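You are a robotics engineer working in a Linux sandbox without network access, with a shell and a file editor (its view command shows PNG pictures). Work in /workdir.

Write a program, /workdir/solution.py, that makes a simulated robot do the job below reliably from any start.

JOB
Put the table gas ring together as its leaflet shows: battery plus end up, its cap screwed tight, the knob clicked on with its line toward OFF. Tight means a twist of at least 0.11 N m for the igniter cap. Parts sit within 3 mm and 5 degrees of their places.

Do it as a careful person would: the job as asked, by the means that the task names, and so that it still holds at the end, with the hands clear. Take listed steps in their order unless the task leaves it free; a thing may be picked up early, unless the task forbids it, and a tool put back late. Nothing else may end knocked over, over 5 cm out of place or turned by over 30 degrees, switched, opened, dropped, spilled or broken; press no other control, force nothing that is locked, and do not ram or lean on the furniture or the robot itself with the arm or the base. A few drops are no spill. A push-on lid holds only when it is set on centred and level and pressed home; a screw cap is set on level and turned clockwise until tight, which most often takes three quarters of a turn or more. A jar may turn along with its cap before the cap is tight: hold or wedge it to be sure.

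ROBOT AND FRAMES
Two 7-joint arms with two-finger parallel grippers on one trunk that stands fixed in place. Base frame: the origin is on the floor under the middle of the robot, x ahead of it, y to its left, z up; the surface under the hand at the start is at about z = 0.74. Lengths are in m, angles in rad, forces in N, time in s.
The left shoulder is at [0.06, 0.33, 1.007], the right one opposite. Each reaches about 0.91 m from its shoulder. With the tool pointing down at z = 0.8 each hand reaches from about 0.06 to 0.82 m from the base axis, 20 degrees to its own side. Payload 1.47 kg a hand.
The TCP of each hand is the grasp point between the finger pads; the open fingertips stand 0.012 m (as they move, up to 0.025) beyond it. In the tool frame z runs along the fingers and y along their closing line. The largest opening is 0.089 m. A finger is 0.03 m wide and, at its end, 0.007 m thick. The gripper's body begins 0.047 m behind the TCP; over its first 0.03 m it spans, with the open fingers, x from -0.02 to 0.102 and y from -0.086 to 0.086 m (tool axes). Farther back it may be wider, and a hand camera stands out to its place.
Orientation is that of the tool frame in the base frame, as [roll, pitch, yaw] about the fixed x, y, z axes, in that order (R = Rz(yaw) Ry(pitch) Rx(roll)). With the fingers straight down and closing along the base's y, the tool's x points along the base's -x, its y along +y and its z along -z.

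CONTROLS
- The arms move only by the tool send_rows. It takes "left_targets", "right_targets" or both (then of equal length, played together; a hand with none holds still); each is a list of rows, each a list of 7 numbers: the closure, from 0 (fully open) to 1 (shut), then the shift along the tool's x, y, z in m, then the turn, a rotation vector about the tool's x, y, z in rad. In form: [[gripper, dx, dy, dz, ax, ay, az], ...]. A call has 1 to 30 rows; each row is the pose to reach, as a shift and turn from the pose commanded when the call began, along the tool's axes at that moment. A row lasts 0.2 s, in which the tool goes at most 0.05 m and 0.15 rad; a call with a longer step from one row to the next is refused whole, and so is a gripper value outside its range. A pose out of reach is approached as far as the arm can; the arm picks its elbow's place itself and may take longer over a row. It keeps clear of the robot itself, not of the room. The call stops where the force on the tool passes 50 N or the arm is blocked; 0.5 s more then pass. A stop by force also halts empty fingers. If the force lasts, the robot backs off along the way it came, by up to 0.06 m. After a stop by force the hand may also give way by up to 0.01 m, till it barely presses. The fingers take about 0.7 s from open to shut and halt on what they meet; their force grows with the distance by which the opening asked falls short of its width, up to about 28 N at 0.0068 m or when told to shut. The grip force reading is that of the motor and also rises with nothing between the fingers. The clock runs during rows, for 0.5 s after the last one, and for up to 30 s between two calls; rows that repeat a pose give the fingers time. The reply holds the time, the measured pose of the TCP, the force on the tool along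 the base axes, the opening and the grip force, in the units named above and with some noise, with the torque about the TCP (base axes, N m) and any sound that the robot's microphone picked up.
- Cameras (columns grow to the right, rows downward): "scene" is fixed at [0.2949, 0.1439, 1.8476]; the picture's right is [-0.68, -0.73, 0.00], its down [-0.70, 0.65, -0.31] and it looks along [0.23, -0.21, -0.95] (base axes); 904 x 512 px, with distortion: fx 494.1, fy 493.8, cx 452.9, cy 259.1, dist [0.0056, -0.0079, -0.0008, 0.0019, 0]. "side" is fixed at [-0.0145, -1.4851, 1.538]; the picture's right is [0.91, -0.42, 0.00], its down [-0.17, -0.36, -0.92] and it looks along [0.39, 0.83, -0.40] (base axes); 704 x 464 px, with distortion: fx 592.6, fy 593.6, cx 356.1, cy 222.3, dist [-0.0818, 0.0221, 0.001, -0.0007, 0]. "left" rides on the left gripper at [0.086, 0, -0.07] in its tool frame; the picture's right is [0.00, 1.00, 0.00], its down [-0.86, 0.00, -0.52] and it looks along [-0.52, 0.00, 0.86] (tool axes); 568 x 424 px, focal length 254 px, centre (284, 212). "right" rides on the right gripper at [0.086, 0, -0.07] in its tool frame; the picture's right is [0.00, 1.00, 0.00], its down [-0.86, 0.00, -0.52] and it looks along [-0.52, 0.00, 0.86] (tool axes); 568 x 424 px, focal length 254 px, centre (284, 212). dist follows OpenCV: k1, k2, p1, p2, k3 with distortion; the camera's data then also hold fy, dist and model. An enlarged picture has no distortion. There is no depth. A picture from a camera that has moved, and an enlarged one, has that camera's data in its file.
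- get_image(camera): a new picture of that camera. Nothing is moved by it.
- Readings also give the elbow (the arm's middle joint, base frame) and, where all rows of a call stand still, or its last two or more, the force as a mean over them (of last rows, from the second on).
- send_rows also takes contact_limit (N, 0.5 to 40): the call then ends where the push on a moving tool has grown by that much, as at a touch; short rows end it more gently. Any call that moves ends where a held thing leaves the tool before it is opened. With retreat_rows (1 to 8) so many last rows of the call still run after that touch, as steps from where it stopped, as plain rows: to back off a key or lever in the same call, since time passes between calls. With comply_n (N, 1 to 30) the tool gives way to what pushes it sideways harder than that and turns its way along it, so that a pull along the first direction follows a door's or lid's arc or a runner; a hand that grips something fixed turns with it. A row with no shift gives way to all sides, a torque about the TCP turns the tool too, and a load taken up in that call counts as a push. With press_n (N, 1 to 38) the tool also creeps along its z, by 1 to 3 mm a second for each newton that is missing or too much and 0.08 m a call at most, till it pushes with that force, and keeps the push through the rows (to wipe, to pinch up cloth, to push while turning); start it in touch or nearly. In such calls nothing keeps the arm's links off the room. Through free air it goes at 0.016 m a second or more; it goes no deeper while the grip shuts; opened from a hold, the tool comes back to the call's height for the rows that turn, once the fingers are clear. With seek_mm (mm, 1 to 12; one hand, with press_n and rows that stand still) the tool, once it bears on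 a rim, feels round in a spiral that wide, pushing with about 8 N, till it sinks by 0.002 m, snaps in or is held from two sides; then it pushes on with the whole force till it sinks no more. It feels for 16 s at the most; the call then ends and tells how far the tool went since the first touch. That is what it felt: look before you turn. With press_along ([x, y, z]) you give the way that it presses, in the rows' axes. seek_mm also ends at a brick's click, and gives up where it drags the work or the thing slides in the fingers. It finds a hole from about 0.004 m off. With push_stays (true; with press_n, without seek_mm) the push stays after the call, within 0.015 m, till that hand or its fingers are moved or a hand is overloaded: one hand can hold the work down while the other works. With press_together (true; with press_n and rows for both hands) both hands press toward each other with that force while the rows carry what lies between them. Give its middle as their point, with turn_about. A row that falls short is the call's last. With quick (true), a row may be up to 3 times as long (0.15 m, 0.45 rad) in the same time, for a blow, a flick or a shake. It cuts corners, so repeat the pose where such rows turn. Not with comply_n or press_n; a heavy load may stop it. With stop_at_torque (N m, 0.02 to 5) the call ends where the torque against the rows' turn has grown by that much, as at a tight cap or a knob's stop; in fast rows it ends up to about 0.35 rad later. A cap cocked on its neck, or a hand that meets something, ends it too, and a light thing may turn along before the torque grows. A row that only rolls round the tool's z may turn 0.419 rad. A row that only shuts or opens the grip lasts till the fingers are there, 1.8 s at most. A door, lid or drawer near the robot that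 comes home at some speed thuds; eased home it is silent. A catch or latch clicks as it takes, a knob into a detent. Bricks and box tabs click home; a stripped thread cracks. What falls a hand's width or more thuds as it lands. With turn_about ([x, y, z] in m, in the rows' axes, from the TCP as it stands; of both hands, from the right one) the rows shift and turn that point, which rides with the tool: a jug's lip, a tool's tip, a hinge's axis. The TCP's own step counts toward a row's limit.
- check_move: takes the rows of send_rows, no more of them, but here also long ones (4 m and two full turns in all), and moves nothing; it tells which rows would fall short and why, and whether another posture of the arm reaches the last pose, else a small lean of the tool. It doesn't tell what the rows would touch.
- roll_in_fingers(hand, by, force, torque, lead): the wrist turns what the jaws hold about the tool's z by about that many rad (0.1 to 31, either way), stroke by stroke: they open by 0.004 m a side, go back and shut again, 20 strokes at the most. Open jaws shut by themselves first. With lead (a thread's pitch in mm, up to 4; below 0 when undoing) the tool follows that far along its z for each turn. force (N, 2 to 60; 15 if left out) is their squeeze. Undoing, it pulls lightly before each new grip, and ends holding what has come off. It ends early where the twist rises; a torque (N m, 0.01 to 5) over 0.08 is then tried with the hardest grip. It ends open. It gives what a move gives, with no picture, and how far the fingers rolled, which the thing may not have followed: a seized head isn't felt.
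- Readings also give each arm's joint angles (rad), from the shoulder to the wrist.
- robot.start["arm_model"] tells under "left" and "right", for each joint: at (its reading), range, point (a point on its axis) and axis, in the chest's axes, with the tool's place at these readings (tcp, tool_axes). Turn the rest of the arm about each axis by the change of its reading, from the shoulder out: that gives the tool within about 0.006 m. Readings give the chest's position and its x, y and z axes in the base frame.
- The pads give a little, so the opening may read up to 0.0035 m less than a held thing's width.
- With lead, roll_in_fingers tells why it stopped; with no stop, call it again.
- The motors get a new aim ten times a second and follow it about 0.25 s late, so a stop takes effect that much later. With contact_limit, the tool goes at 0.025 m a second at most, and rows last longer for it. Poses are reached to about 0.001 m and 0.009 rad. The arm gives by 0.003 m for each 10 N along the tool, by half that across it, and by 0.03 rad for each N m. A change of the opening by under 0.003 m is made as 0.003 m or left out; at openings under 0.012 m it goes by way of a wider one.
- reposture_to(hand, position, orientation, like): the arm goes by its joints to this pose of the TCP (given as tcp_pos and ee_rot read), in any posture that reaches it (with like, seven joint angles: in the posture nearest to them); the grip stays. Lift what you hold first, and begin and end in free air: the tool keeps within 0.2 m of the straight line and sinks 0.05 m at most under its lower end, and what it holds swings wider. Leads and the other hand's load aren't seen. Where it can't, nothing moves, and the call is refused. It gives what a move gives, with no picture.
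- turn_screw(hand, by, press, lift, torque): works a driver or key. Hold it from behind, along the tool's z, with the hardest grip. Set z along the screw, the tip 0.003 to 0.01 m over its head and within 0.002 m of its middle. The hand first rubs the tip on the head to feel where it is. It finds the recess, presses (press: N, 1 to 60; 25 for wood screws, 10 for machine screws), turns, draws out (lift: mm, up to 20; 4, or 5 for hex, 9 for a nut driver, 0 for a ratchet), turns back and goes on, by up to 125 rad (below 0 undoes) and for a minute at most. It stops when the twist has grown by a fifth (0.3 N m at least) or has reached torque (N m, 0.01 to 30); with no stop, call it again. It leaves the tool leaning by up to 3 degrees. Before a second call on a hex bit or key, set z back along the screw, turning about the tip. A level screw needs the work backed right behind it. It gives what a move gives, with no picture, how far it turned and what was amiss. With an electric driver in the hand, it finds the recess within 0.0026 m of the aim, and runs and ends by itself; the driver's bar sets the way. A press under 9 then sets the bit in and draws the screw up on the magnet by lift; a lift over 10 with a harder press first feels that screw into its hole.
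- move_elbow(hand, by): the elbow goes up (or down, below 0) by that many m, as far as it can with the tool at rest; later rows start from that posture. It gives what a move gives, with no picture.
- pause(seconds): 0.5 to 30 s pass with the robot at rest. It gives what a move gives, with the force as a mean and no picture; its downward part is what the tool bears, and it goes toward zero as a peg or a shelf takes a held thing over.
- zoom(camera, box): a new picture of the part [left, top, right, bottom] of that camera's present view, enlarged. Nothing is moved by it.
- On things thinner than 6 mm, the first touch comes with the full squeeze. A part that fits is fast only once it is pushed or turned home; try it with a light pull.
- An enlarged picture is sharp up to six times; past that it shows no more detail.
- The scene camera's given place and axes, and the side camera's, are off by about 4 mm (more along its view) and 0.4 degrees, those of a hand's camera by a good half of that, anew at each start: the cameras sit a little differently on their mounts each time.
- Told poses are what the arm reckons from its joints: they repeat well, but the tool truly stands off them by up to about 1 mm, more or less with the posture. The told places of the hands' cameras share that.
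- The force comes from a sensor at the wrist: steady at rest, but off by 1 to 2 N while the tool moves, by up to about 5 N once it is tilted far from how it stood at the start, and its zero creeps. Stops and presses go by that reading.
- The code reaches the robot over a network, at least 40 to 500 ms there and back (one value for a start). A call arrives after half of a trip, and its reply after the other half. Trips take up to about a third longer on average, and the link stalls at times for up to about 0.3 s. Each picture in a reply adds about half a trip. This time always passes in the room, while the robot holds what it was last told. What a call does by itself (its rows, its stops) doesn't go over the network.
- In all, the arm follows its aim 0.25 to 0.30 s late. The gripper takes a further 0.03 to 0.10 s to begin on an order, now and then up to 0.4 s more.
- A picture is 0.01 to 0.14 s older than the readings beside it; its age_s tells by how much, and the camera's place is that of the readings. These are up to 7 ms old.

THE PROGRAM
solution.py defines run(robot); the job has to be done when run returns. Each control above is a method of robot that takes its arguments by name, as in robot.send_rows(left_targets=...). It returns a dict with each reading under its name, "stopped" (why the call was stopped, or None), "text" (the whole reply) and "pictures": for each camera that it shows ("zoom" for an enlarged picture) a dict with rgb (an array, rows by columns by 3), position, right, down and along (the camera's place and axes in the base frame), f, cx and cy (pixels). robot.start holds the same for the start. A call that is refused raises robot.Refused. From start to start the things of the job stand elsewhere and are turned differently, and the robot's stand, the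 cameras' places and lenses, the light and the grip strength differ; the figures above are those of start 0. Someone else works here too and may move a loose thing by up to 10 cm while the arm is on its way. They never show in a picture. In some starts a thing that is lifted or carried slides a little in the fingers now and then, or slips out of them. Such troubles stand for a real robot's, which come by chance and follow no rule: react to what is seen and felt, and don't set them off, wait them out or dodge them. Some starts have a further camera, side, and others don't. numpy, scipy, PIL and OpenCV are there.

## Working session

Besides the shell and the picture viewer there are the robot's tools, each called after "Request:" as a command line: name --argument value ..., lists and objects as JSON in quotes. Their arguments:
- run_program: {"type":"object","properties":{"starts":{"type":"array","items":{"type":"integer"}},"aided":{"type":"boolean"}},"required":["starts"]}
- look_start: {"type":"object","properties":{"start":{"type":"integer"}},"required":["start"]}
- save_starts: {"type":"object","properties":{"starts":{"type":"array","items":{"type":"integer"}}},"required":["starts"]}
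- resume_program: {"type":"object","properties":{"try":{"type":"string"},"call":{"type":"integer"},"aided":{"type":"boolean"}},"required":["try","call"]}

Start 0 reads:
time: 0.0
left_tcp_pos: [0.3888, 0.0472, 1.0794]
left_ee_rot: [3.142, 0.0, -3.14]
left_wrist_force: [0.0, 0.0, 0.0]
left_wrist_torque: [0.0, 0.0, 0.0]
left_finger_gap: 0.0888
left_gripper_force: 0.0
left_joint angles: [0.789, -0.154, -0.072, 1.885, -0.01, 1.41, -2.421]
left_elbow: [0.0668, 0.3279, 1.3051]
right_tcp_pos: [0.423, -0.3258, 1.0514]
right_ee_rot: [3.141, 0.002, -3.142]
right_wrist_force: [0.0, 0.0, 0.0]
right_wrist_torque: [0.0, 0.0, 0.0]
right_finger_gap: 0.0888
right_gripper_force: 0.0
right_joint angles: [1.201, -0.717, -0.859, 2.154, -0.524, 1.513, -2.627]
right_elbow: [0.0369, -0.4999, 1.2501]
chest position: [-0.0, -0.0, 1.007]
chest axes: [[1.0, 0.0004, 0.0], [-0.0004, 1.0, 0.0], [0.0, 0.0, 1.0]]
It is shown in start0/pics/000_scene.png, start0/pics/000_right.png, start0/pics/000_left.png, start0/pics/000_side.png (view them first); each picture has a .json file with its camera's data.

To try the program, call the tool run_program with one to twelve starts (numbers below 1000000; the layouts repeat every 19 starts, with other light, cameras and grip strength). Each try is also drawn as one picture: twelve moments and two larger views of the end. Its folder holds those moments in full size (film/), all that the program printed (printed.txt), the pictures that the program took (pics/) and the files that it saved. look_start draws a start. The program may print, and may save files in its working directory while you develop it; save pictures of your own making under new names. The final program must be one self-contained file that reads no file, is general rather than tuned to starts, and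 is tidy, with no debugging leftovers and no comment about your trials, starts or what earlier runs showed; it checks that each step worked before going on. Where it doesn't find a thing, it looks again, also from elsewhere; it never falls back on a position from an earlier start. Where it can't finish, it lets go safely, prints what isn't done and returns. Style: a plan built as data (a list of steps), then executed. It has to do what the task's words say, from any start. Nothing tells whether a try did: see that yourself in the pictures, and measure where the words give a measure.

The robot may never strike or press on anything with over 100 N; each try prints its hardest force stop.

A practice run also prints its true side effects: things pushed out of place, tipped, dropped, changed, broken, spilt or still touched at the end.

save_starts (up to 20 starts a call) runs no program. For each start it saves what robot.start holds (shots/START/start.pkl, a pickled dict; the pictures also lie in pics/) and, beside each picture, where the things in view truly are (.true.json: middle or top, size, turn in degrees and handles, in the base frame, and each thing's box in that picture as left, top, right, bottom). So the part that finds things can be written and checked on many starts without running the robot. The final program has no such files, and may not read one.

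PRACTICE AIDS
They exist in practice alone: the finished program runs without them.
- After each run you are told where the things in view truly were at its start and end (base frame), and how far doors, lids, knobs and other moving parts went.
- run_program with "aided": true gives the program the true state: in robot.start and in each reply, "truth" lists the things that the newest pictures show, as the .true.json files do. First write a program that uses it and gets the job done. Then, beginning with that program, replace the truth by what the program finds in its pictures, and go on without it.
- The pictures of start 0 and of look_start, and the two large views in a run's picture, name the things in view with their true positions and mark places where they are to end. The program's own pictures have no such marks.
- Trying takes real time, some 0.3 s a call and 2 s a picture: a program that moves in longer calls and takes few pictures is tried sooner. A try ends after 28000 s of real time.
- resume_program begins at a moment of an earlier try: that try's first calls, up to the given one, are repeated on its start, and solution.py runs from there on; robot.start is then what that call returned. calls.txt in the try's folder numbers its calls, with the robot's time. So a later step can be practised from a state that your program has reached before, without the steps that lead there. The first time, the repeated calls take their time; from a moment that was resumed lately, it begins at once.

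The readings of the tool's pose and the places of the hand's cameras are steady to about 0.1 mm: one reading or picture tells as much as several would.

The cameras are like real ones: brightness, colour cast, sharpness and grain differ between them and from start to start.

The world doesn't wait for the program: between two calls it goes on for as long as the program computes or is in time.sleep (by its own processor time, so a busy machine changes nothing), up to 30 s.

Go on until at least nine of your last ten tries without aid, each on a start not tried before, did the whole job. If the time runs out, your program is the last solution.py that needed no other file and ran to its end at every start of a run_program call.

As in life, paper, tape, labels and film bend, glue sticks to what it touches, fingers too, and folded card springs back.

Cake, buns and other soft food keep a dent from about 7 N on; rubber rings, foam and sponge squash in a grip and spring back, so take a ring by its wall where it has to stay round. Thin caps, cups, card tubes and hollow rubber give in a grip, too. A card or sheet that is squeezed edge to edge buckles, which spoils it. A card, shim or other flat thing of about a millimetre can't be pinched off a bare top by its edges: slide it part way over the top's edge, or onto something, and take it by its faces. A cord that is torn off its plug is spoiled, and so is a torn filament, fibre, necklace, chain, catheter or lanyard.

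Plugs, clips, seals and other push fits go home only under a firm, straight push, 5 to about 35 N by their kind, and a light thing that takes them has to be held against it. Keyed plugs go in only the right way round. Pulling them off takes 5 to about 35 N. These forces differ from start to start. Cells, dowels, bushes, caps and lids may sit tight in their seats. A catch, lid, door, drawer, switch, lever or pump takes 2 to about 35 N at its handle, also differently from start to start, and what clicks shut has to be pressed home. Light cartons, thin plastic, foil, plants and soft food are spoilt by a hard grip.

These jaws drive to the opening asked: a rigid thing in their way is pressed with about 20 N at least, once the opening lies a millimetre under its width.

```bash
cd /workdir; ls -laR . | head -50; for f in start0/pics/*.json; do echo $f; cat $f; echo; done; nproc; free -g; python3 -V; pip list 2>/dev/null
```

```text
.:
total 16
drwxr-xr-x  4 agent agent 4096 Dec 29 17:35 .
drwxr-xr-x 22 root  root  4096 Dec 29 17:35 ..
drwxr-xr-x  2 agent agent 4096 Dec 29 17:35 pics
drwxr-xr-x  3 agent agent 4096 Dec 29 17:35 start0

./pics:
total 8
drwxr-xr-x 2 agent agent 4096 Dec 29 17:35 .
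drwxr-xr-x 4 agent agent 4096 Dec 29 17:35 ..

./start0:
total 12
drwxr-xr-x 3 agent agent 4096 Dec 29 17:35 .
drwxr-xr-x 4 agent agent 4096 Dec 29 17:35 ..
drwxr-xr-x 2 agent agent 4096 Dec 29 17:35 pics

./start0/pics:
total 1664
drwxr-xr-x 2 agent agent   4096 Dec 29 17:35 .
drwxr-xr-x 3 agent agent   4096 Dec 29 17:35 ..
-rw-r--r-- 1 agent agent    194 Jan  1  1970 000_left.json
-rw-r--r-- 1 agent agent 296333 Jan  1  1970 000_left.png
-rw-r--r-- 1 agent agent    195 Jan  1  1970 000_right.json
-rw-r--r-- 1 agent agent 325696 Jan  1  1970 000_right.png
-rw-r--r-- 1 agent agent    278 Jan  1  1970 000_scene.json
-rw-r--r-- 1 agent agent 595393 Jan  1  1970 000_scene.png
-rw-r--r-- 1 agent agent    277 Jan  1  1970 000_side.json
-rw-r--r-- 1 agent agent 453663 Jan  1  1970 000_side.png
start0/pics/000_left.json
{"position": [0.3033, 0.0466, 1.1496], "right": [-0.0014, 1.0, -0.0001], "down": [0.856, 0.0012, 0.5171], "along": [0.5171, 0.0006, -0.856], "f": 253.5, "cx": 284.0, "cy": 212.0, "age_s": 0.039}
start0/pics/000_right.json
{"position": [0.337, -0.3261, 1.121], "right": [-0.0008, 1.0, -0.0007], "down": [0.8557, 0.001, 0.5174], "along": [0.5174, -0.0002, -0.8557], "f": 253.5, "cx": 284.0, "cy": 212.0, "age_s": 0.038}
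start0/pics/000_scene.json
{"position": [0.2949, 0.1439, 1.8476], "right": [-0.6808, -0.7324, 0.0], "down": [-0.6956, 0.6466, -0.3132], "along": [0.2294, -0.2132, -0.9497], "f": 494.1, "cx": 452.9, "cy": 259.1, "fy": 493.8, "dist": [0.0056, -0.0079, -0.0008, 0.0019, 0], "model": "radial", "age_s": 0.048}
start0/pics/000_side.json
{"position": [-0.0145, -1.4851, 1.538], "right": [0.9067, -0.4218, 0.0], "down": [-0.1684, -0.3619, -0.9169], "along": [0.3868, 0.8313, -0.3991], "f": 592.6, "cx": 356.1, "cy": 222.3, "fy": 593.6, "dist": [-0.0818, 0.0221, 0.001, -0.0007, 0], "model": "radial", "age_s": 0.026}
2
               total        used        free      shared  buff/cache   available
Mem:               3           0           3           0           0           3
Swap:              0           0           0
Python 3.13.15
```

View /workdir/start0/pics/000_scene.png

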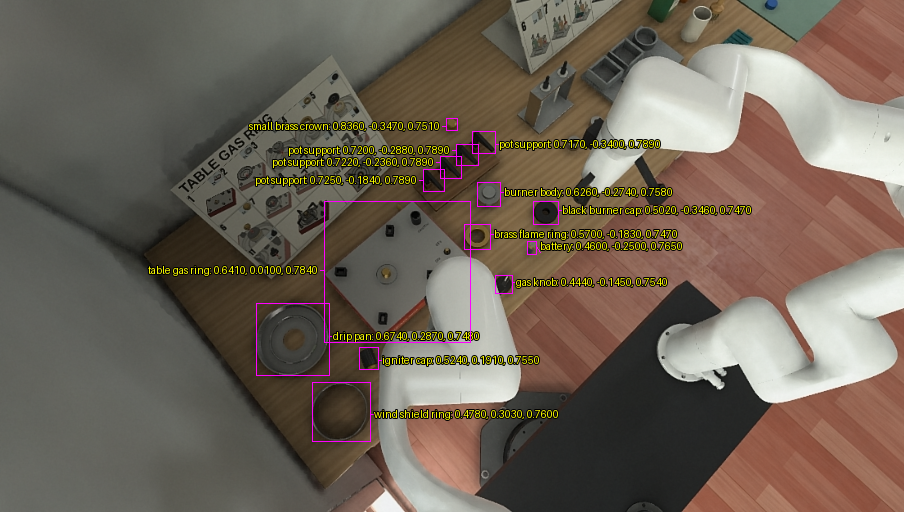

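View /workdir/start0/pics/000_right.png

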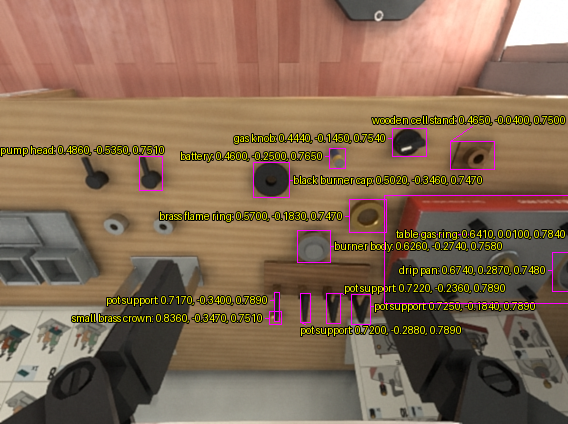

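View /workdir/start0/pics/000_left.png

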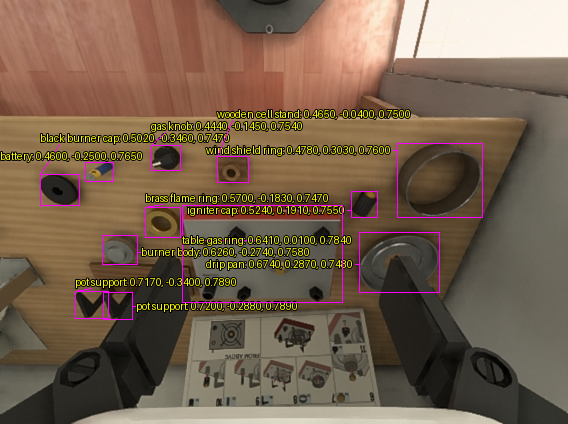

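View /workdir/start0/pics/000_side.png

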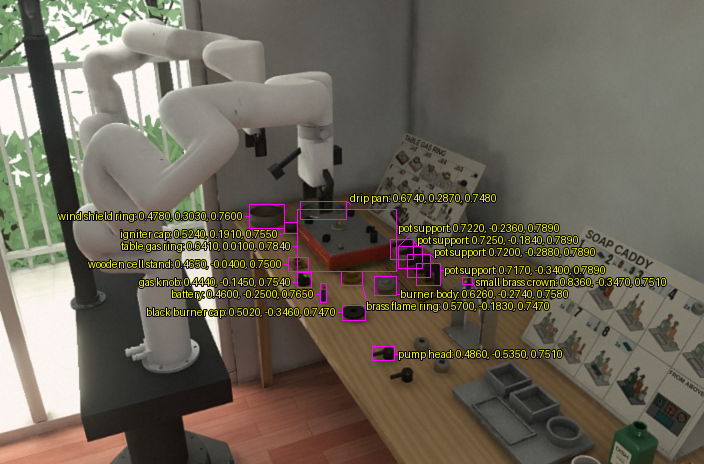

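Request:
save_starts --starts '[0,1,2,3,4,5,6,7,8,9,10,11,12,13,14,15,16,17,18]'

```text
shots/0: start.pkl, pics/000_scene.true.json, pics/000_right.true.json, pics/000_left.true.json, pics/000_side.true.json
shots/1: start.pkl, pics/000_scene.true.json, pics/000_right.true.json, pics/000_left.true.json, pics/000_side.true.json
shots/2: start.pkl, pics/000_scene.true.json, pics/000_right.true.json, pics/000_left.true.json, pics/000_side.true.json
shots/3: start.pkl, pics/000_scene.true.json, pics/000_right.true.json, pics/000_left.true.json, pics/000_side.true.json
shots/4: start.pkl, pics/000_scene.true.json, pics/000_right.true.json, pics/000_left.true.json, pics/000_side.true.json
shots/5: start.pkl, pics/000_scene.true.json, pics/000_right.true.json, pics/000_left.true.json, pics/000_side.true.json
shots/6: start.pkl, pics/000_scene.true.json, pics/000_right.true.json, pics/000_left.true.json, pics/000_side.true.json
shots/7: start.pkl, pics/000_scene.true.json, pics/000_right.true.json, pics/000_left.true.json, pics/000_side.true.json
shots/8: start.pkl, pics/000_scene.true.json, pics/000_right.true.json, pics/000_left.true.json, pics/000_side.true.json
shots/9: start.pkl, pics/000_scene.true.json, pics/000_right.true.json, pics/000_left.true.json, pics/000_side.true.json
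shots/10: start.pkl, pics/000_scene.true.json, pics/000_right.true.json, pics/000_left.true.json, pics/000_side.true.json
shots/11: start.pkl, pics/000_scene.true.json, pics/000_right.true.json, pics/000_left.true.json, pics/000_side.true.json
shots/12: start.pkl, pics/000_scene.true.json, pics/000_right.true.json, pics/000_left.true.json, pics/000_side.true.json
shots/13: start.pkl, pics/000_scene.true.json, pics/000_right.true.json, pics/000_left.true.json, pics/000_side.true.json
shots/14: start.pkl, pics/000_scene.true.json, pics/000_right.true.json, pics/000_left.true.json, pics/000_side.true.json
shots/15: start.pkl, pics/000_scene.true.json, pics/000_right.true.json, pics/000_left.true.json, pics/000_side.true.json
shots/16: start.pkl, pics/000_scene.true.json, pics/000_right.true.json, pics/000_left.true.json, pics/000_side.true.json
shots/17: start.pkl, pics/000_scene.true.json, pics/000_right.true.json, pics/000_left.true.json, pics/000_side.true.json
shots/18: start.pkl, pics/000_scene.true.json, pics/000_right.true.json, pics/000_left.true.json, pics/000_side.true.json
```

```bash
cd /workdir; cat > solution.py <<'E'
def run(robot):
    print(robot.start['text'] if 'text' in robot.start else None)
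    print(robot.start.keys())
    print(robot.start['arm_model'])
    print([m for m in dir(robot) if not m.startswith('_')])
    r=robot.zoom(camera='scene',box=[160,50,400,290])
    print(r['text']); print({k:(v.shape if hasattr(v,'shape') else v) for k,v in r['pictures']['zoom'].items()})
    robot.zoom(camera='scene',box=[160,140,300,280])
    robot.zoom(camera='scene',box=[260,50,400,190])
    robot.zoom(camera='scene',box=[320,190,480,350])
    robot.zoom(camera='left',box=[180,300,380,420])
    robot.zoom(camera='left',box=[180,200,360,320])
E
python3 -c "import numpy,scipy,cv2,PIL;print(numpy.__version__,scipy.__version__,cv2.__version__,PIL.__version__)"; python3 -c "import torch"; python3 -c "import sklearn"; python3 -c "import matplotlib"; which gcc cc
```

```text
2.3.5 1.16.1 4.12.0 12.3.0Traceback (most recent call last):
  File "<string>", line 1, in <module>
    import torch
ModuleNotFoundError: No module named 'torch'
Traceback (most recent call last):
  File "<string>", line 1, in <module>
    import sklearn
ModuleNotFoundError: No module named 'sklearn'
Traceback (most recent call last):
  File "<string>", line 1, in <module>
    import matplotlib
ModuleNotFoundError: No module named 'matplotlib'
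which: no gcc in (/usr/local/sbin:/usr/local/bin:/usr/sbin:/usr/bin:/sbin:/bin)
which: no cc in (/usr/local/sbin:/usr/local/bin:/usr/sbin:/usr/bin:/sbin:/bin)
```

Request:
run_program --starts '[0]' --aided true

```text
start 0: the program ran to its end; ended at 1 s after 6 calls; force stops 0; side effects: none; picture: runs/002_start0/film.png
truly, at the start (base frame, m): drip pan middle [0.674, 0.287, 0.748], turned -119.0 degrees; burner body middle [0.626, -0.274, 0.758], turned 4.0 degrees; brass flame ring middle [0.57, -0.183, 0.747], turned 82.0 degrees; black burner cap middle [0.502, -0.346, 0.747], turned -84.0 degrees; small brass crown middle [0.836, -0.347, 0.751], turned 23.0 degrees; wind shield ring middle [0.478, 0.303, 0.76], turned -15.0 degrees; pot support middle [0.725, -0.184, 0.789], turned -3.0 degrees; pot support middle [0.722, -0.236, 0.789], turned -3.0 degrees; pot support middle [0.72, -0.288, 0.789], turned -3.0 degrees; pot support middle [0.717, -0.34, 0.789], turned -3.0 degrees; battery middle [0.46, -0.25, 0.765], turned 121.0 degrees; igniter cap middle [0.524, 0.191, 0.755], turned -109.0 degrees; gas knob middle [0.444, -0.145, 0.754], turned -164.0 degrees; wooden cell stand middle [0.465, -0.04, 0.75], turned -90.0 degrees; pump head middle [0.486, -0.535, 0.751], turned -90.0 degrees; table gas ring middle [0.641, 0.01, 0.784], turned -90.0 degrees
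truly, at the end (base frame, m): drip pan middle [0.674, 0.287, 0.748], turned -119.0 degrees; burner body middle [0.626, -0.274, 0.758], turned 4.0 degrees; brass flame ring middle [0.57, -0.183, 0.747], turned 82.0 degrees; black burner cap middle [0.502, -0.346, 0.747], turned -84.0 degrees; small brass crown middle [0.836, -0.347, 0.751], turned 23.0 degrees; wind shield ring middle [0.478, 0.303, 0.76], turned -15.0 degrees; pot support middle [0.725, -0.184, 0.789], turned -3.0 degrees; pot support middle [0.722, -0.236, 0.789], turned -3.0 degrees; pot support middle [0.72, -0.288, 0.789], turned -3.0 degrees; pot support middle [0.717, -0.34, 0.789], turned -3.0 degrees; battery middle [0.46, -0.25, 0.765], turned 121.0 degrees; igniter cap middle [0.524, 0.191, 0.755], turned -109.0 degrees; gas knob middle [0.444, -0.145, 0.754], turned -164.0 degrees; wooden cell stand middle [0.465, -0.04, 0.75], turned -90.0 degrees; pump head middle [0.486, -0.535, 0.751], turned -90.0 degrees; table gas ring middle [0.641, 0.01, 0.784], turned -90.0 degrees
.0, 0.0]
right_wrist_torque: [0.0, 0.0, 0.0]
right_finger_gap: 0.0888
right_gripper_force: 0.0
right_joint angles: [1.201, -0.717, -0.859, 2.154, -0.524, 1.513, -2.627]
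right_elbow: [0.0369, -0.4999, 1.2501]
chest position: [-0.0, -0.0, 1.007]
chest axes: [[1.0, 0.0004, 0.0], [-0.0004, 1.0, 0.0], [0.0, 0.0, 1.0]]
dict_keys(['stopped', 'text', 'time', 'left_tcp_pos', 'left_ee_rot', 'left_wrist_force', 'left_wrist_torque', 'left_finger_gap', 'left_gripper_force', 'left_joint angles', 'left_elbow', 'right_tcp_pos', 'right_ee_rot', 'right_wrist_force', 'right_wrist_torque', 'right_finger_gap', 'right_gripper_force', 'right_joint angles', 'right_elbow', 'chest position', 'chest axes', 'truth', 'pictures', 'arm_model'])
{'left': {'at': [0.78837, -0.15324, -0.07086, 1.88426, -0.011, 1.4097, -2.42095], 'range': [[-3.05433, 3.05433], [-2.02458, 2.05949], [-3.05433, 3.05433], [-0.05236, 3.15905], [-3.05433, 3.05433], [-1.65806, 3.10669], [-3.05433, 3.05433]], 'point': [[0.06, 0.33, 0.0], [0.06, 0.33, 0.0], [0.0285, 0.3617, 0.2896], [0.0676, 0.3276, 0.2976], [0.3316, 0.0971, 0.3192], [0.3316, 0.0971, 0.3192], [0.3888, 0.047, 0.2223]], 'axis': [[0.0, 0.0, -1.0], [0.7092, 0.705, 0.0], [0.1076, -0.1082, -0.9883], [0.6581, 0.7528, -0.0108], [-0.742, 0.651, 0.1601], [0.6595, 0.7517, 0.0001], [-0.0003, 0.0001, 1.0]], 'slides': [False, False, False, False, False, False, False], 'tcp': [0.3888, 0.047, 0.0725], 'tool_axes': [[-1.0, -0.0005, -0.0003], [-0.0005, 1.0, -0.0001], [0.0003, -0.0001, -1.0]]}, 'right': {'at': [1.20044, -0.71768, -0.85923, 2.15426, -0.52342, 1.51372, -2.62655], 'range': [[-3.05433, 3.05433], [-2.02458, 2.05949], [-3.05433, 3.05433], [-0.05236, 3.15905], [-3.05433, 3.05433], [-1.65806, 3.10669], [-3.05433, 3.05433]], 'point': [[0.06, -0.33, 0.0], [0.06, -0.33, 0.0], [-0.0098, -0.5096, 0.2207], [0.0367, -0.4999, 0.2433], [0.3566, -0.3633, 0.291], [0.3566, -0.3633, 0.291], [0.4228, -0.326, 0.194]], 'axis': [[0.0, 0.0, 1.0], [-0.9322, 0.362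, 0.0], [-0.2381, -0.6131, 0.7533], [-0.4023, 0.7682, 0.4981], [0.8689, 0.4917, -0.0566], [-0.4925, 0.8703, -0.0011], [0.001, -0.0007, -1.0]], 'slides': [False, False, False, False, False, False, False], 'tcp': [0.423, -0.3261, 0.0442], 'tool_axes': [[-1.0, 0.0, -0.001], [0.0, 1.0, -0.0007], [0.001, -0.0007, -1.0]]}}
['Refused', 'start']
2.13 times; it has an f, cx and cy of its own
{'position': (3,), 'right': (3,), 'down': (3,), 'along': (3,), 'f': 1054.6, 'cx': 821.8, 'cy': 446.4, 'age_s': 0.022, 'rgb': (513, 904, 3)}
```

```bash
cd /workdir; ls -R runs | head -60; cat runs/002_start0/calls.txt; cat shots/0/pics/000_scene.true.json; echo; cat shots/0/pics/000_left.true.json; ls shots/*/pics | head -40
```

```text
runs:
002_start0

runs/002_start0:
calls.txt
film
film.png
pics
printed.txt
solution.py

runs/002_start0/film:
00_0s.png
01_0s.png
02_0s.png
03_0s.png
04_0s.png
05_0s.png
06_1s.png
07_1s.png
08_1s.png
09_1s.png
10_1s.png
11_1s.png

runs/002_start0/pics:
000_left.json
000_left.png
000_right.json
000_right.png
000_scene.json
000_scene.png
000_side.json
000_side.png
001_zoom.json
001_zoom.png
002_zoom.json
002_zoom.png
003_zoom.json
003_zoom.png
004_zoom.json
004_zoom.png
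005_zoom.json
005_zoom.png
006_zoom.json
006_zoom.png
1 0.1 s zoom
2 0.4 s zoom
3 0.6 s zoom
4 0.8 s zoom
5 1.1 s zoom
6 1.3 s zoom
{"time_s": 0.0, "things": [{"name": "drip pan", "centre": [0.674, 0.287, 0.748], "size": [0.16, 0.16, 0.017], "yaw": -119.0, "tilt": 0, "foot_top_z": [0.74, 0.757], "box": [256, 303, 329, 375]}, {"name": "burner body", "centre": [0.626, -0.274, 0.758], "size": [0.058, 0.058, 0.037], "yaw": 4.0, "tilt": 0, "foot_top_z": [0.74, 0.777], "box": [477, 182, 500, 206]}, {"name": "brass flame ring", "centre": [0.57, -0.183, 0.747], "size": [0.058, 0.058, 0.015], "yaw": 82.0, "tilt": 0, "foot_top_z": [0.74, 0.755], "box": [464, 224, 490, 249]}, {"name": "black burner cap", "centre": [0.502, -0.346, 0.747], "size": [0.057, 0.057, 0.015], "yaw": -84.0, "tilt": 0, "foot_top_z": [0.74, 0.755], "box": [533, 201, 558, 224]}, {"name": "small brass crown", "centre": [0.836, -0.347, 0.751], "size": [0.027, 0.027, 0.022], "yaw": 23.0, "tilt": 0, "foot_top_z": [0.74, 0.762], "box": [446, 118, 457, 130]}, {"name": "wind shield ring", "centre": [0.478, 0.303, 0.76], "size": [0.116, 0.116, 0.04], "yaw": -15.0, "tilt": 0, "foot_top_z": [0.74, 0.78], "box": [312, 382, 370, 441]}, {"name": "pot support", "centre": [0.725, -0.184, 0.789], "size": [0.067, 0.008, 0.08], "yaw": -3.0, "tilt": 3, "foot_top_z": [0.747, 0.831], "box": [423, 169, 444, 191]}, {"name": "pot support", "centre": [0.722, -0.236, 0.789], "size": [0.067, 0.008, 0.08], "yaw": -3.0, "tilt": 3, "foot_top_z": [0.747, 0.831], "box": [440, 156, 461, 178]}, {"name": "pot support", "centre": [0.72, -0.288, 0.789], "size": [0.067, 0.008, 0.08], "yaw": -3.0, "tilt": 3, "foot_top_z": [0.747, 0.831], "box": [456, 144, 478, 165]}, {"name": "pot support", "centre": [0.717, -0.34, 0.789], "size": [0.067, 0.008, 0.08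], "yaw": -3.0, "tilt": 3, "foot_top_z": [0.747, 0.831], "box": [472, 131, 495, 153]}, {"name": "battery", "centre": [0.46, -0.25, 0.765], "size": [0.014, 0.014, 0.05], "yaw": 121.0, "tilt": 0, "foot_top_z": [0.74, 0.79], "box": [527, 241, 536, 254]}, {"name": "igniter cap", "centre": [0.524, 0.191, 0.755], "size": [0.031, 0.03, 0.041], "yaw": -109.0, "tilt": 89, "foot_top_z": [0.74, 0.77], "box": [359, 347, 378, 369]}, {"name": "gas knob", "centre": [0.444, -0.145, 0.754], "size": [0.038, 0.037, 0.028], "yaw": -164.0, "tilt": 0, "foot_top_z": [0.74, 0.768], "box": [495, 275, 512, 293]}, {"name": "wooden cell stand", "centre": [0.465, -0.04, 0.75], "size": [0.05, 0.044, 0.02], "yaw": -90.0, "tilt": 0, "foot_top_z": [0.74, 0.76]}, {"name": "pump head", "centre": [0.486, -0.535, 0.751], "size": [0.025, 0.052, 0.023], "yaw": -90.0, "tilt": 0, "foot_top_z": [0.74, 0.763]}, {"name": "table gas ring", "centre": [0.641, 0.01, 0.784], "size": [0.27, 0.222, 0.088], "yaw": -90.0, "tilt": 0, "foot_top_z": [0.74, 0.828], "box": [324, 201, 470, 342]}]}
{"time_s": 0.0, "things": [{"name": "drip pan", "centre": [0.674, 0.287, 0.748], "size": [0.16, 0.16, 0.017], "yaw": -119.0, "tilt": 0, "foot_top_z": [0.74, 0.757], "box": [359, 232, 439, 292]}, {"name": "burner body", "centre": [0.626, -0.274, 0.758], "size": [0.058, 0.058, 0.037], "yaw": 4.0, "tilt": 0, "foot_top_z": [0.74, 0.777], "box": [102, 235, 137, 264]}, {"name": "brass flame ring", "centre": [0.57, -0.183, 0.747], "size": [0.058, 0.058, 0.015], "yaw": 82.0, "tilt": 0, "foot_top_z": [0.74, 0.755], "box": [145, 207, 180, 237]}, {"name": "black burner cap", "centre": [0.502, -0.346, 0.747], "size": [0.057, 0.057, 0.015], "yaw": -84.0, "tilt": 0, "foot_top_z": [0.74, 0.755], "box": [40, 174, 79, 205]}, {"name": "small brass crown",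 "centre": [0.836, -0.347, 0.751], "size": [0.027, 0.027, 0.022], "yaw": 23.0, "tilt": 0, "foot_top_z": [0.74, 0.762]}, {"name": "wind shield ring", "centre": [0.478, 0.303, 0.76], "size": [0.116, 0.116, 0.04], "yaw": -15.0, "tilt": 0, "foot_top_z": [0.74, 0.78], "box": [397, 143, 482, 217]}, {"name": "pot support", "centre": [0.725, -0.184, 0.789], "size": [0.067, 0.008, 0.08], "yaw": -3.0, "tilt": 3, "foot_top_z": [0.747, 0.831]}, {"name": "pot support", "centre": [0.722, -0.236, 0.789], "size": [0.067, 0.008, 0.08], "yaw": -3.0, "tilt": 3, "foot_top_z": [0.747, 0.831]}, {"name": "pot support", "centre": [0.72, -0.288, 0.789], "size": [0.067, 0.008, 0.08], "yaw": -3.0, "tilt": 3, "foot_top_z": [0.747, 0.831], "box": [103, 292, 132, 319]}, {"name": "pot support", "centre": [0.717, -0.34, 0.789], "size": [0.067, 0.008, 0.08], "yaw": -3.0, "tilt": 3, "foot_top_z": [0.747, 0.831], "box": [75, 291, 108, 318]}, {"name": "battery", "centre": [0.46, -0.25, 0.765], "size": [0.014, 0.014, 0.05], "yaw": 121.0, "tilt": 0, "foot_top_z": [0.74, 0.79], "box": [85, 162, 113, 181]}, {"name": "igniter cap", "centre": [0.524, 0.191, 0.755], "size": [0.031, 0.03, 0.041], "yaw": -109.0, "tilt": 89, "foot_top_z": [0.74, 0.77], "box": [351, 191, 377, 217]}, {"name": "gas knob", "centre": [0.444, -0.145, 0.754], "size": [0.038, 0.037, 0.028], "yaw": -164.0, "tilt": 0, "foot_top_z": [0.74, 0.768], "box": [151, 145, 180, 170]}, {"name": "wooden cell stand", "centre": [0.465, -0.04, 0.75], "size": [0.05, 0.044, 0.02], "yaw": -90.0, "tilt": 0, "foot_top_z": [0.74, 0.76], "box": [217, 156, 248, 182]}, {"name": "pump head", "centre": [0.486, -0.535, 0.751], "size": [0.025, 0.052, 0.023], "yaw": -90.0, "tilt": 0, "foot_top_z": [0.74, 0.763]}, {"name": "table gas ring", "centre": [0.641, 0.01, 0.784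], "size": [0.27, 0.222, 0.088], "yaw": -90.0, "tilt": 0, "foot_top_z": [0.74, 0.828], "box": [182, 205, 342, 302]}]}shots/0/pics:
000_left.json
000_left.png
000_left.true.json
000_right.json
000_right.png
000_right.true.json
000_scene.json
000_scene.png
000_scene.true.json
000_side.json
000_side.png
000_side.true.json

shots/1/pics:
000_left.json
000_left.png
000_left.true.json
000_right.json
000_right.png
000_right.true.json
000_scene.json
000_scene.png
000_scene.true.json
000_side.json
000_side.png
000_side.true.json

shots/10/pics:
000_left.json
000_left.png
000_left.true.json
000_right.json
000_right.png
000_right.true.json
000_scene.json
000_scene.png
000_scene.true.json
000_side.json
000_side.png
```

View /workdir/runs/002_start0/pics/001_zoom.png

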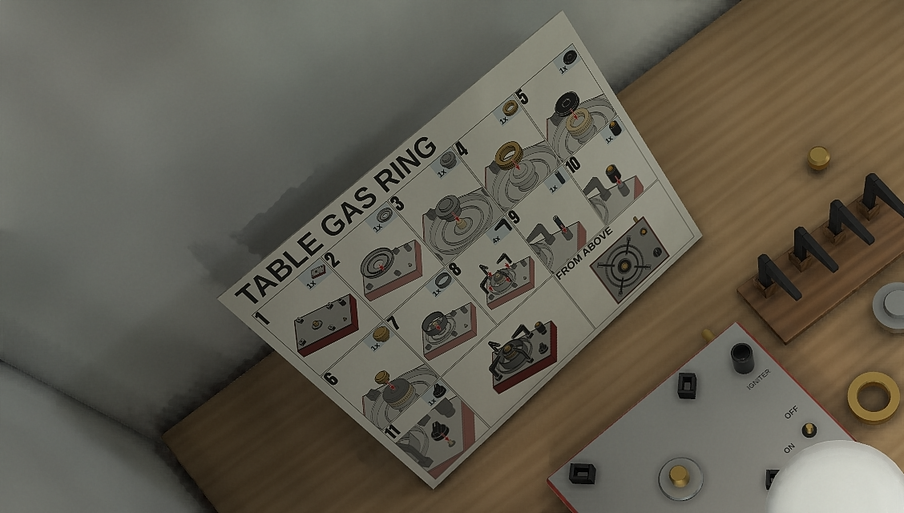

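View /workdir/runs/002_start0/pics/005_zoom.png

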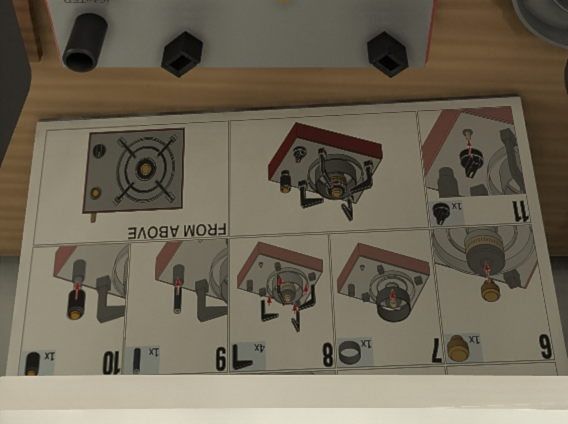

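View /workdir/runs/002_start0/pics/004_zoom.png

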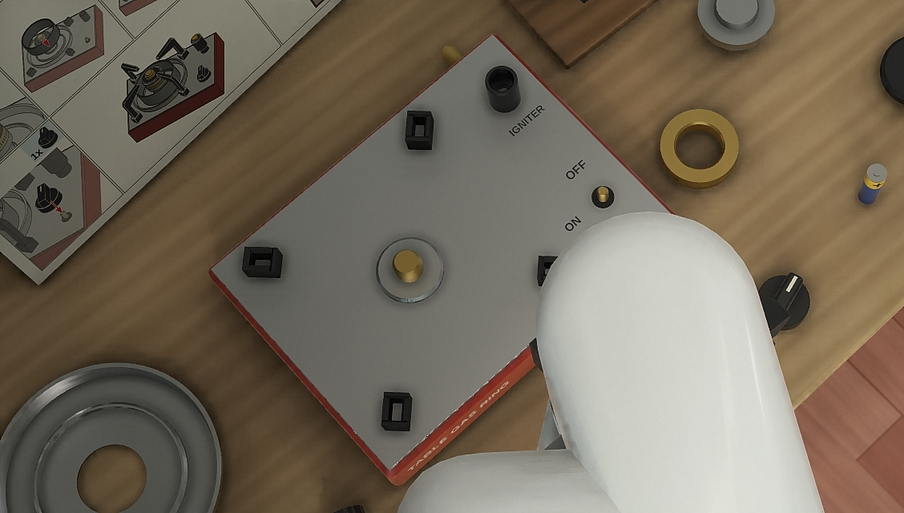

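```bash
cd /workdir; cat > /tmp/a.py <<'E'
import json,glob,pickle,numpy as np
for s in range(19):
    T={}
    for f in sorted(glob.glob(f'shots/{s}/pics/*.true.json')):
        for t in json.load(open(f))['things']:
            T[(t['name'],tuple(t['centre']))]=t
    d=pickle.load(open(f'shots/{s}/start.pkl','rb'))
    print('==',s,list(d['pictures']),d['left_tcp_pos'],d['right_tcp_pos'],d['chest position'], np.round(d['pictures']['scene']['position'],2))
    for k in sorted(T):
        t=T[k]; print('   ',t['name'],t['centre'],t['size'],t['yaw'],t['tilt'],t['foot_top_z'],{a:b for a,b in t.items() if a not in('name','centre','size','yaw','tilt','foot_top_z','box')} or '')
E
python3 /tmp/a.py | head -150
```

```text
== 0 ['scene', 'right', 'left', 'side'] [0.3888, 0.0472, 1.0794] [0.423, -0.3258, 1.0514] [-0.0, -0.0, 1.007] [0.29 0.14 1.85]
    battery [0.46, -0.25, 0.765] [0.014, 0.014, 0.05] 121.0 0 [0.74, 0.79] 
    black burner cap [0.502, -0.346, 0.747] [0.057, 0.057, 0.015] -84.0 0 [0.74, 0.755] 
    brass flame ring [0.57, -0.183, 0.747] [0.058, 0.058, 0.015] 82.0 0 [0.74, 0.755] 
    burner body [0.626, -0.274, 0.758] [0.058, 0.058, 0.037] 4.0 0 [0.74, 0.777] 
    drip pan [0.674, 0.287, 0.748] [0.16, 0.16, 0.017] -119.0 0 [0.74, 0.757] 
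    gas knob [0.444, -0.145, 0.754] [0.038, 0.037, 0.028] -164.0 0 [0.74, 0.768] 
    igniter cap [0.524, 0.191, 0.755] [0.031, 0.03, 0.041] -109.0 89 [0.74, 0.77] 
    pot support [0.717, -0.34, 0.789] [0.067, 0.008, 0.08] -3.0 3 [0.747, 0.831] 
    pot support [0.72, -0.288, 0.789] [0.067, 0.008, 0.08] -3.0 3 [0.747, 0.831] 
    pot support [0.722, -0.236, 0.789] [0.067, 0.008, 0.08] -3.0 3 [0.747, 0.831] 
    pot support [0.725, -0.184, 0.789] [0.067, 0.008, 0.08] -3.0 3 [0.747, 0.831] 
    pump head [0.486, -0.535, 0.751] [0.025, 0.052, 0.023] -90.0 0 [0.74, 0.763] 
    small brass crown [0.836, -0.347, 0.751] [0.027, 0.027, 0.022] 23.0 0 [0.74, 0.762] 
    table gas ring [0.641, 0.01, 0.784] [0.27, 0.222, 0.088] -90.0 0 [0.74, 0.828] 
    wind shield ring [0.478, 0.303, 0.76] [0.116, 0.116, 0.04] -15.0 0 [0.74, 0.78] 
    wooden cell stand [0.465, -0.04, 0.75] [0.05, 0.044, 0.02] -90.0 0 [0.74, 0.76] 
== 1 ['scene', 'right', 'left', 'side'] [0.4491, 0.1118, 1.0067] [0.3505, -0.1754, 1.0977] [0.0, -0.0, 1.007] [0.26 0.23 1.79]
    battery [0.436, 0.209, 0.765] [0.014, 0.014, 0.05] 66.0 0 [0.74, 0.79] 
    black burner cap [0.395, -0.081, 0.747] [0.057, 0.057, 0.015] -66.0 0 [0.74, 0.755] 
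    brass flame ring [0.461, -0.188, 0.747] [0.058, 0.058, 0.015] -7.0 0 [0.74, 0.755] 
    burner body [0.427, -0.284, 0.758] [0.058, 0.058, 0.037] 80.0 0 [0.74, 0.777] 
    drip pan [0.663, 0.332, 0.748] [0.16, 0.16, 0.017] -81.0 0 [0.74, 0.757] 
    gas knob [0.547, -0.217, 0.754] [0.038, 0.037, 0.028] 144.0 0 [0.74, 0.768] 
    igniter cap [0.406, 0.159, 0.755] [0.031, 0.03, 0.041] 163.0 89 [0.74, 0.77] 
    pot support [0.656, -0.334, 0.789] [0.067, 0.008, 0.08] -11.0 3 [0.747, 0.831] 
    pot support [0.666, -0.283, 0.789] [0.067, 0.008, 0.08] -11.0 3 [0.747, 0.831] 
    pot support [0.676, -0.232, 0.789] [0.067, 0.008, 0.08] -11.0 3 [0.747, 0.831] 
    pot support [0.687, -0.181, 0.789] [0.067, 0.008, 0.08] -11.0 3 [0.747, 0.831] 
    small brass crown [0.448, -0.354, 0.751] [0.027, 0.027, 0.022] -129.0 0 [0.74, 0.762] 
    table gas ring [0.591, 0.06, 0.784] [0.27, 0.222, 0.088] -90.0 0 [0.74, 0.828] 
    wind shield ring [0.479, 0.364, 0.76] [0.116, 0.116, 0.04] -11.0 0 [0.74, 0.78] 
    wooden cell stand [0.415, 0.01, 0.75] [0.05, 0.044, 0.02] -90.0 0 [0.74, 0.76] 
== 2 ['scene', 'right', 'left', 'side'] [0.3865, 0.0599, 1.1079] [0.4158, -0.346, 1.0758] [0.0001, 0.0, 1.007] [0.33 0.1  1.85]
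    battery [0.59, -0.248, 0.765] [0.014, 0.014, 0.05] 55.0 0 [0.74, 0.79] 
    black burner cap [0.393, -0.427, 0.747] [0.057, 0.057, 0.015] -72.0 0 [0.74, 0.755] 
    brass flame ring [0.571, -0.356, 0.747] [0.058, 0.058, 0.015] 176.0 0 [0.74, 0.755] 
    burner body [0.484, -0.362, 0.758] [0.058, 0.058, 0.037] 94.0 0 [0.74, 0.777] 
    drip pan [0.629, 0.279, 0.748] [0.16, 0.16, 0.017] 88.0 0 [0.74, 0.757] 
    gas knob [0.476, -0.291, 0.754] [0.038, 0.037, 0.028] 3.0 0 [0.74, 0.768] 
    igniter cap [0.454, -0.21, 0.755] [0.031, 0.03, 0.041] 100.0 89 [0.74, 0.77] 
    pot support [0.661, -0.204, 0.789] [0.067, 0.008, 0.08] 4.0 3 [0.747, 0.831] 
    pot support [0.665, -0.256, 0.789] [0.067, 0.008, 0.08] 4.0 3 [0.747, 0.831] 
    pot support [0.668, -0.308, 0.789] [0.067, 0.008, 0.08] 4.0 3 [0.747, 0.831] 
    pot support [0.672, -0.36, 0.789] [0.067, 0.008, 0.08] 4.0 3 [0.747, 0.831] 
    pump head [0.436, -0.535, 0.751] [0.025, 0.052, 0.023] -90.0 0 [0.74, 0.763] 
    small brass crown [0.526, -0.2, 0.751] [0.027, 0.027, 0.022] 106.0 0 [0.74, 0.762] 
    soap pump [0.655, -0.53, 0.824] [0.024, 0.024, 0.148] -90.0 0 [0.75, 0.898] 
    wind shield ring [0.442, 0.304, 0.76] [0.116, 0.116, 0.04] 51.0 0 [0.74, 0.78] 
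    wooden cell stand [0.415, -0.04, 0.75] [0.05, 0.044, 0.02] -90.0 0 [0.74, 0.76] 
== 3 ['scene', 'right', 'left', 'side'] [0.4515, 0.1008, 1.0495] [0.4687, -0.2752, 1.0266] [-0.0, -0.0, 1.007] [0.17 0.   1.77]
    battery [0.388, -0.046, 0.765] [0.014, 0.014, 0.05] -56.0 0 [0.74, 0.79] 
    black burner cap [0.419, -0.31, 0.747] [0.057, 0.057, 0.015] 52.0 0 [0.74, 0.755] 
    brass flame ring [0.534, -0.374, 0.747] [0.058, 0.058, 0.015] 69.0 0 [0.74, 0.755] 
    burner body [0.531, -0.232, 0.758] [0.058, 0.058, 0.037] 67.0 0 [0.74, 0.777] 
    drip pan [0.646, 0.299, 0.748] [0.16, 0.16, 0.017] 90.0 0 [0.74, 0.757] 
    gas knob [0.577, -0.132, 0.754] [0.038, 0.037, 0.028] -55.0 0 [0.74, 0.768] 
    igniter cap [0.431, 0.175, 0.755] [0.031, 0.03, 0.041] -169.0 89 [0.74, 0.77] 
    pot support [0.68, -0.31, 0.789] [0.067, 0.008, 0.08] -2.0 3 [0.747, 0.831] 
    pot support [0.681, -0.258, 0.789] [0.067, 0.008, 0.08] -2.0 3 [0.747, 0.831] 
    pot support [0.683, -0.206, 0.789] [0.067, 0.008, 0.08] -2.0 3 [0.747, 0.831] 
    pot support [0.685, -0.154, 0.789] [0.067, 0.008, 0.08] -2.0 3 [0.747, 0.831] 
    small brass crown [0.403, -0.199, 0.751] [0.027, 0.027, 0.022] 164.0 0 [0.74, 0.762] 
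    soap pump [0.655, -0.48, 0.824] [0.024, 0.024, 0.148] -90.0 0 [0.75, 0.898] 
    table gas ring [0.591, 0.06, 0.784] [0.27, 0.222, 0.088] -90.0 0 [0.74, 0.828] 
    wind shield ring [0.452, 0.306, 0.76] [0.116, 0.116, 0.04] -160.0 0 [0.74, 0.78] 
    wooden cell stand [0.415, 0.01, 0.75] [0.05, 0.044, 0.02] -90.0 0 [0.74, 0.76] 
== 4 ['scene', 'right', 'left', 'side'] [0.4884, 0.1052, 1.0173] [0.4601, -0.3512, 1.0238] [-0.0001, -0.0, 1.0071] [0.25 0.07 1.8 ]
    battery [0.391, 0.054, 0.765] [0.014, 0.014, 0.05] 49.0 0 [0.74, 0.79] 
    black burner cap [0.495, -0.279, 0.747] [0.057, 0.057, 0.015] -92.0 0 [0.74, 0.755] 
    brass flame ring [0.525, -0.436, 0.747] [0.058, 0.058, 0.015] -5.0 0 [0.74, 0.755] 
    burner body [0.411, -0.192, 0.758] [0.058, 0.058, 0.037] 144.0 0 [0.74, 0.777] 
    drip pan [0.578, 0.302, 0.748] [0.16, 0.16, 0.017] -98.0 0 [0.74, 0.757] 
    gas knob [0.473, -0.35, 0.754] [0.038, 0.037, 0.028] 74.0 0 [0.74, 0.768] 
    igniter cap [0.34, 0.054, 0.755] [0.031, 0.03, 0.041] -133.0 89 [0.74, 0.77] 
    pot support [0.592, -0.175, 0.789] [0.067, 0.008, 0.08] 6.0 3 [0.747, 0.831] 
    pot support [0.598, -0.227, 0.789] [0.067, 0.008, 0.08] 6.0 3 [0.747, 0.831] 
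    pot support [0.603, -0.279, 0.789] [0.067, 0.008, 0.08] 6.0 3 [0.747, 0.831] 
    pot support [0.608, -0.331, 0.789] [0.067, 0.008, 0.08] 6.0 3 [0.747, 0.831] 
    small brass crown [0.784, -0.301, 0.751] [0.027, 0.027, 0.022] 92.0 0 [0.74, 0.762] 
    soap pump [0.605, -0.53, 0.824] [0.024, 0.024, 0.148] -90.0 0 [0.75, 0.898] 
    table gas ring [0.541, 0.01, 0.784] [0.27, 0.222, 0.088] -90.0 0 [0.74, 0.828] 
    wind shield ring [0.371, 0.254, 0.76] [0.116, 0.116, 0.04] 79.0 0 [0.74, 0.78] 
    wooden drying block [0.605, -0.252, 0.754] [0.21, 0.09, 0.028] -84.0 0 [0.74, 0.768] 
== 5 ['scene', 'right', 'left', 'side'] [0.4123, 0.2102, 1.037] [0.4275, -0.1772, 1.0484] [-0.0, -0.0, 1.0071] [0.28 0.1  1.83]
    battery [0.481, -0.162, 0.765] [0.014, 0.014, 0.05] 141.0 0 [0.74, 0.79] 
    black burner cap [0.401, -0.038, 0.747] [0.057, 0.057, 0.015] 107.0 0 [0.74, 0.755] 
    brass flame ring [0.365, -0.285, 0.747] [0.058, 0.058, 0.015] -140.0 0 [0.74, 0.755] 
    burner body [0.524, -0.266, 0.758] [0.058, 0.058, 0.037] 138.0 0 [0.74, 0.777] 
    drip pan [0.656, 0.412, 0.748] [0.16, 0.16, 0.017] -89.0 0 [0.74, 0.757] 
    gas knob [0.389, -0.161, 0.754] [0.038, 0.037, 0.028] -5.0 0 [0.74, 0.768] 
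    igniter cap [0.426, 0.231, 0.755] [0.031, 0.03, 0.041] -19.0 89 [0.74, 0.77] 
    pot support [0.637, -0.129, 0.789] [0.067, 0.008, 0.08] 18.0 3 [0.747, 0.831] 
    pot support [0.653, -0.178, 0.789] [0.067, 0.008, 0.08] 18.0 3 [0.747, 0.831] 
    pot support [0.669, -0.228, 0.789] [0.067, 0.008, 0.08] 18.0 3 [0.747, 0.831] 
    pot support [0.685, -0.277, 0.789] [0.067, 0.008, 0.08] 18.0 3 [0.747, 0.831] 
    small brass crown [0.362, 0.139, 0.751] [0.027, 0.027, 0.022] -150.0 0 [0.74, 0.762] 
    table gas ring [0.591, 0.11, 0.784] [0.27, 0.222, 0.088] -90.0 0 [0.74, 0.828] 
    wind shield ring [0.444, 0.409, 0.76] [0.116, 0.116, 0.04] 158.0 0 [0.74, 0.78] 
    wooden cell stand [0.415, 0.06, 0.75] [0.05, 0.044, 0.02] -90.0 0 [0.74, 0.76] 
    wooden drying block [0.666, -0.201, 0.754] [0.21, 0.09, 0.028] -72.0 0 [0.74, 0.768] 
== 6 ['scene', 'right', 'left', 'side'] [0.433, 0.1642, 1.0417] [0.4136, -0.2076, 1.0793] [-0.0, -0.0001, 1.0068] [0.52 0.22 1.89]
    battery [0.476, 0.287, 0.765] [0.014, 0.014, 0.05] -134.0 0 [0.74, 0.79] 
    black burner cap [0.355, 0.206, 0.747] [0.057, 0.057, 0.015] -40.0 0 [0.74, 0.755] 
    brass flame ring [0.46, -0.291, 0.747] [0.058, 0.058, 0.015] -120.0 0 [0.74, 0.755] 
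    burner body [0.497, -0.125, 0.758] [0.058, 0.058, 0.037] -88.0 0 [0.74, 0.777] 
    drip pan [0.702, 0.418, 0.748] [0.16, 0.16, 0.017] -134.0 0 [0.74, 0.757] 
    gas knob [0.331, -0.325, 0.754] [0.038, 0.037, 0.028] 162.0 0 [0.74, 0.768] 
    igniter cap [0.381, -0.089, 0.755] [0.031, 0.03, 0.041] 126.0 89 [0.74, 0.77] 
    pot support [0.587, -0.121, 0.789] [0.067, 0.008, 0.08] 3.0 3 [0.747, 0.831] 
    pot support [0.59, -0.173, 0.789] [0.067, 0.008, 0.08] 3.0 3 [0.747, 0.831] 
    pot support [0.593, -0.225, 0.789] [0.067, 0.008, 0.08] 3.0 3 [0.747, 0.831] 
    pot support [0.595, -0.277, 0.789] [0.067, 0.008, 0.08] 3.0 3 [0.747, 0.831] 
    small brass crown [0.744, -0.262, 0.751] [0.027, 0.027, 0.022] 133.0 0 [0.74, 0.762] 
    soap pump [0.605, -0.43, 0.824] [0.024, 0.024, 0.148] -90.0 0 [0.75, 0.898] 
    table gas ring [0.541, 0.11, 0.784] [0.27, 0.222, 0.088] -90.0 0 [0.74, 0.828] 
    wind shield ring [0.4, 0.478, 0.76] [0.116, 0.116, 0.04] -136.0 0 [0.74, 0.78] 
    wooden cell stand [0.365, 0.06, 0.75] [0.05, 0.044, 0.02] -90.0 0 [0.74, 0.76] 
== 7 ['scene', 'right', 'left', 'side'] [0.3808, 0.0914, 1.1034] [0.4135, -0.3379, 1.052] [0.0001, 0.0001, 1.007] [0.3  0.14 1.89]
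    battery [0.454, -0.175, 0.765] [0.014, 0.014, 0.05] 147.0 0 [0.74, 0.79] 
    black burner cap [0.373, -0.124, 0.747] [0.057, 0.057, 0.015] 33.0 0 [0.74, 0.755] 
    brass flame ring [0.782, -0.359, 0.747] [0.058, 0.058, 0.015] 157.0 0 [0.74, 0.755] 
    burner body [0.542, -0.213, 0.758] [0.058, 0.058, 0.037] -87.0 0 [0.74, 0.777] 
    drip pan [0.626, 0.293, 0.748] [0.16, 0.16, 0.017] -97.0 0 [0.74, 0.757] 
    gas knob [0.38, -0.408, 0.754] [0.038, 0.037, 0.028] 97.0 0 [0.74, 0.768] 
    igniter cap [0.403, -0.2, 0.755] [0.031, 0.03, 0.041] 98.0 89 [0.74, 0.77] 
    pot support [0.638, -0.381, 0.789] [0.067, 0.008, 0.08] -5.0 3 [0.747, 0.831] 
    pot support [0.643, -0.33, 0.789] [0.067, 0.008, 0.08] -5.0 3 [0.747, 0.831] 
    pot support [0.648, -0.278, 0.789] [0.067, 0.008, 0.08] -5.0 3 [0.747, 0.831] 
    pot support [0.652, -0.226, 0.789] [0.067, 0.008, 0.08] -5.0 3 [0.747, 0.831] 
    pump head [0.436, -0.535, 0.751] [0.025, 0.052, 0.023] -90.0 0 [0.74, 0.763] 
    screw collar [0.535, -0.535, 0.749] [0.034, 0.034, 0.018] -90.0 0 [0.74, 0.758] 
    small brass crown [0.494, -0.432, 0.751] [0.027, 0.027, 0.022] -35.0 0 [0.74, 0.762] 
    soap pump [0.655, -0.53, 0.824] [0.024, 0.024, 0.148] -90.0 0 [0.75, 0.898] 
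    wind shield ring [0.397, 0.243, 0.76] [0.116, 0.116, 0.04] 77.0 0 [0.74, 0.78] 
== 8 ['scene', 'right', 'left', 'side'] [0.4423, 0.1348, 1.043] [0.4306, -0.1699, 1.0624] [-0.0001, 0.0, 1.0071] [0.03 0.21 2.1 ]
    battery [0.446, -0.183, 0.765] [0.014, 0.014, 0.05] 107.0 0 [0.74, 0.79] 
    black burner cap [0.394, 0.152, 0.747] [0.057, 0.057, 0.015] -12.0 0 [0.74, 0.755] 
    brass flame ring [0.562, -0.234, 0.747] [0.058, 0.058, 0.015] -18.0 0 [0.74, 0.755] 
    burner body [0.481, -0.091, 0.758] [0.058, 0.058, 0.037] -92.0 0 [0.74, 0.777] 
    drip pan [0.633, 0.365, 0.748] [0.16, 0.16, 0.017] -162.0 0 [0.74, 0.757] 
    gas knob [0.499, -0.338, 0.754] [0.038, 0.037, 0.028] 170.0 0 [0.74, 0.768] 
    igniter cap [0.4, -0.051, 0.755] [0.031, 0.03, 0.041] 148.0 89 [0.74, 0.77] 
    pot support [0.673, -0.088, 0.789] [0.067, 0.008, 0.08] 2.0 3 [0.747, 0.831] 
    pot support [0.675, -0.14, 0.789] [0.067, 0.008, 0.08] 2.0 3 [0.747, 0.831] 
    pot support [0.677, -0.192, 0.789] [0.067, 0.008, 0.08] 2.0 3 [0.747, 0.831] 
    pot support [0.679, -0.244, 0.789] [0.067, 0.008, 0.08] 2.0 3 [0.747, 0.831] 
    small brass crown [0.567, -0.151, 0.751] [0.027, 0.027, 0.022] -89.0 0 [0.74, 0.762] 
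    table gas ring [0.591, 0.11, 0.784] [0.27, 0.222, 0.088] -90.0 0 [0.74, 0.828] 
    wind shield ring [0.438, 0.405, 0.76] [0.116, 0.116, 0.04] -100.0 0 [0.74, 0.78] Traceback (most recent call last):
  File "/tmp/a.py", line 10, in <module>
    t=T[k]; print('   ',t['name'],t['centre'],t['size'],t['yaw'],t['tilt'],t['foot_top_z'],{a:b for a,b in t.items() if a not in('name','centre','size','yaw','tilt','foot_top_z','box')} or '')
            ~~~~~^^^^^^^^^^^^^^^^^^^^^^^^^^^^^^^^^^^^^^^^^^^^^^^^^^^^^^^^^^^^^^^^^^^^^^^^^^^^^^^^^^^^^^^^^^^^^^^^^^^^^^^^^^^^^^^^^^^^^^^^^^^^^^^^^^^^^^^^^^^^^^^^^^^^^^^^^^^^^^^^^^^^^^^^^^^^^^^
BrokenPipeError: [Errno 32] Broken pipe
```

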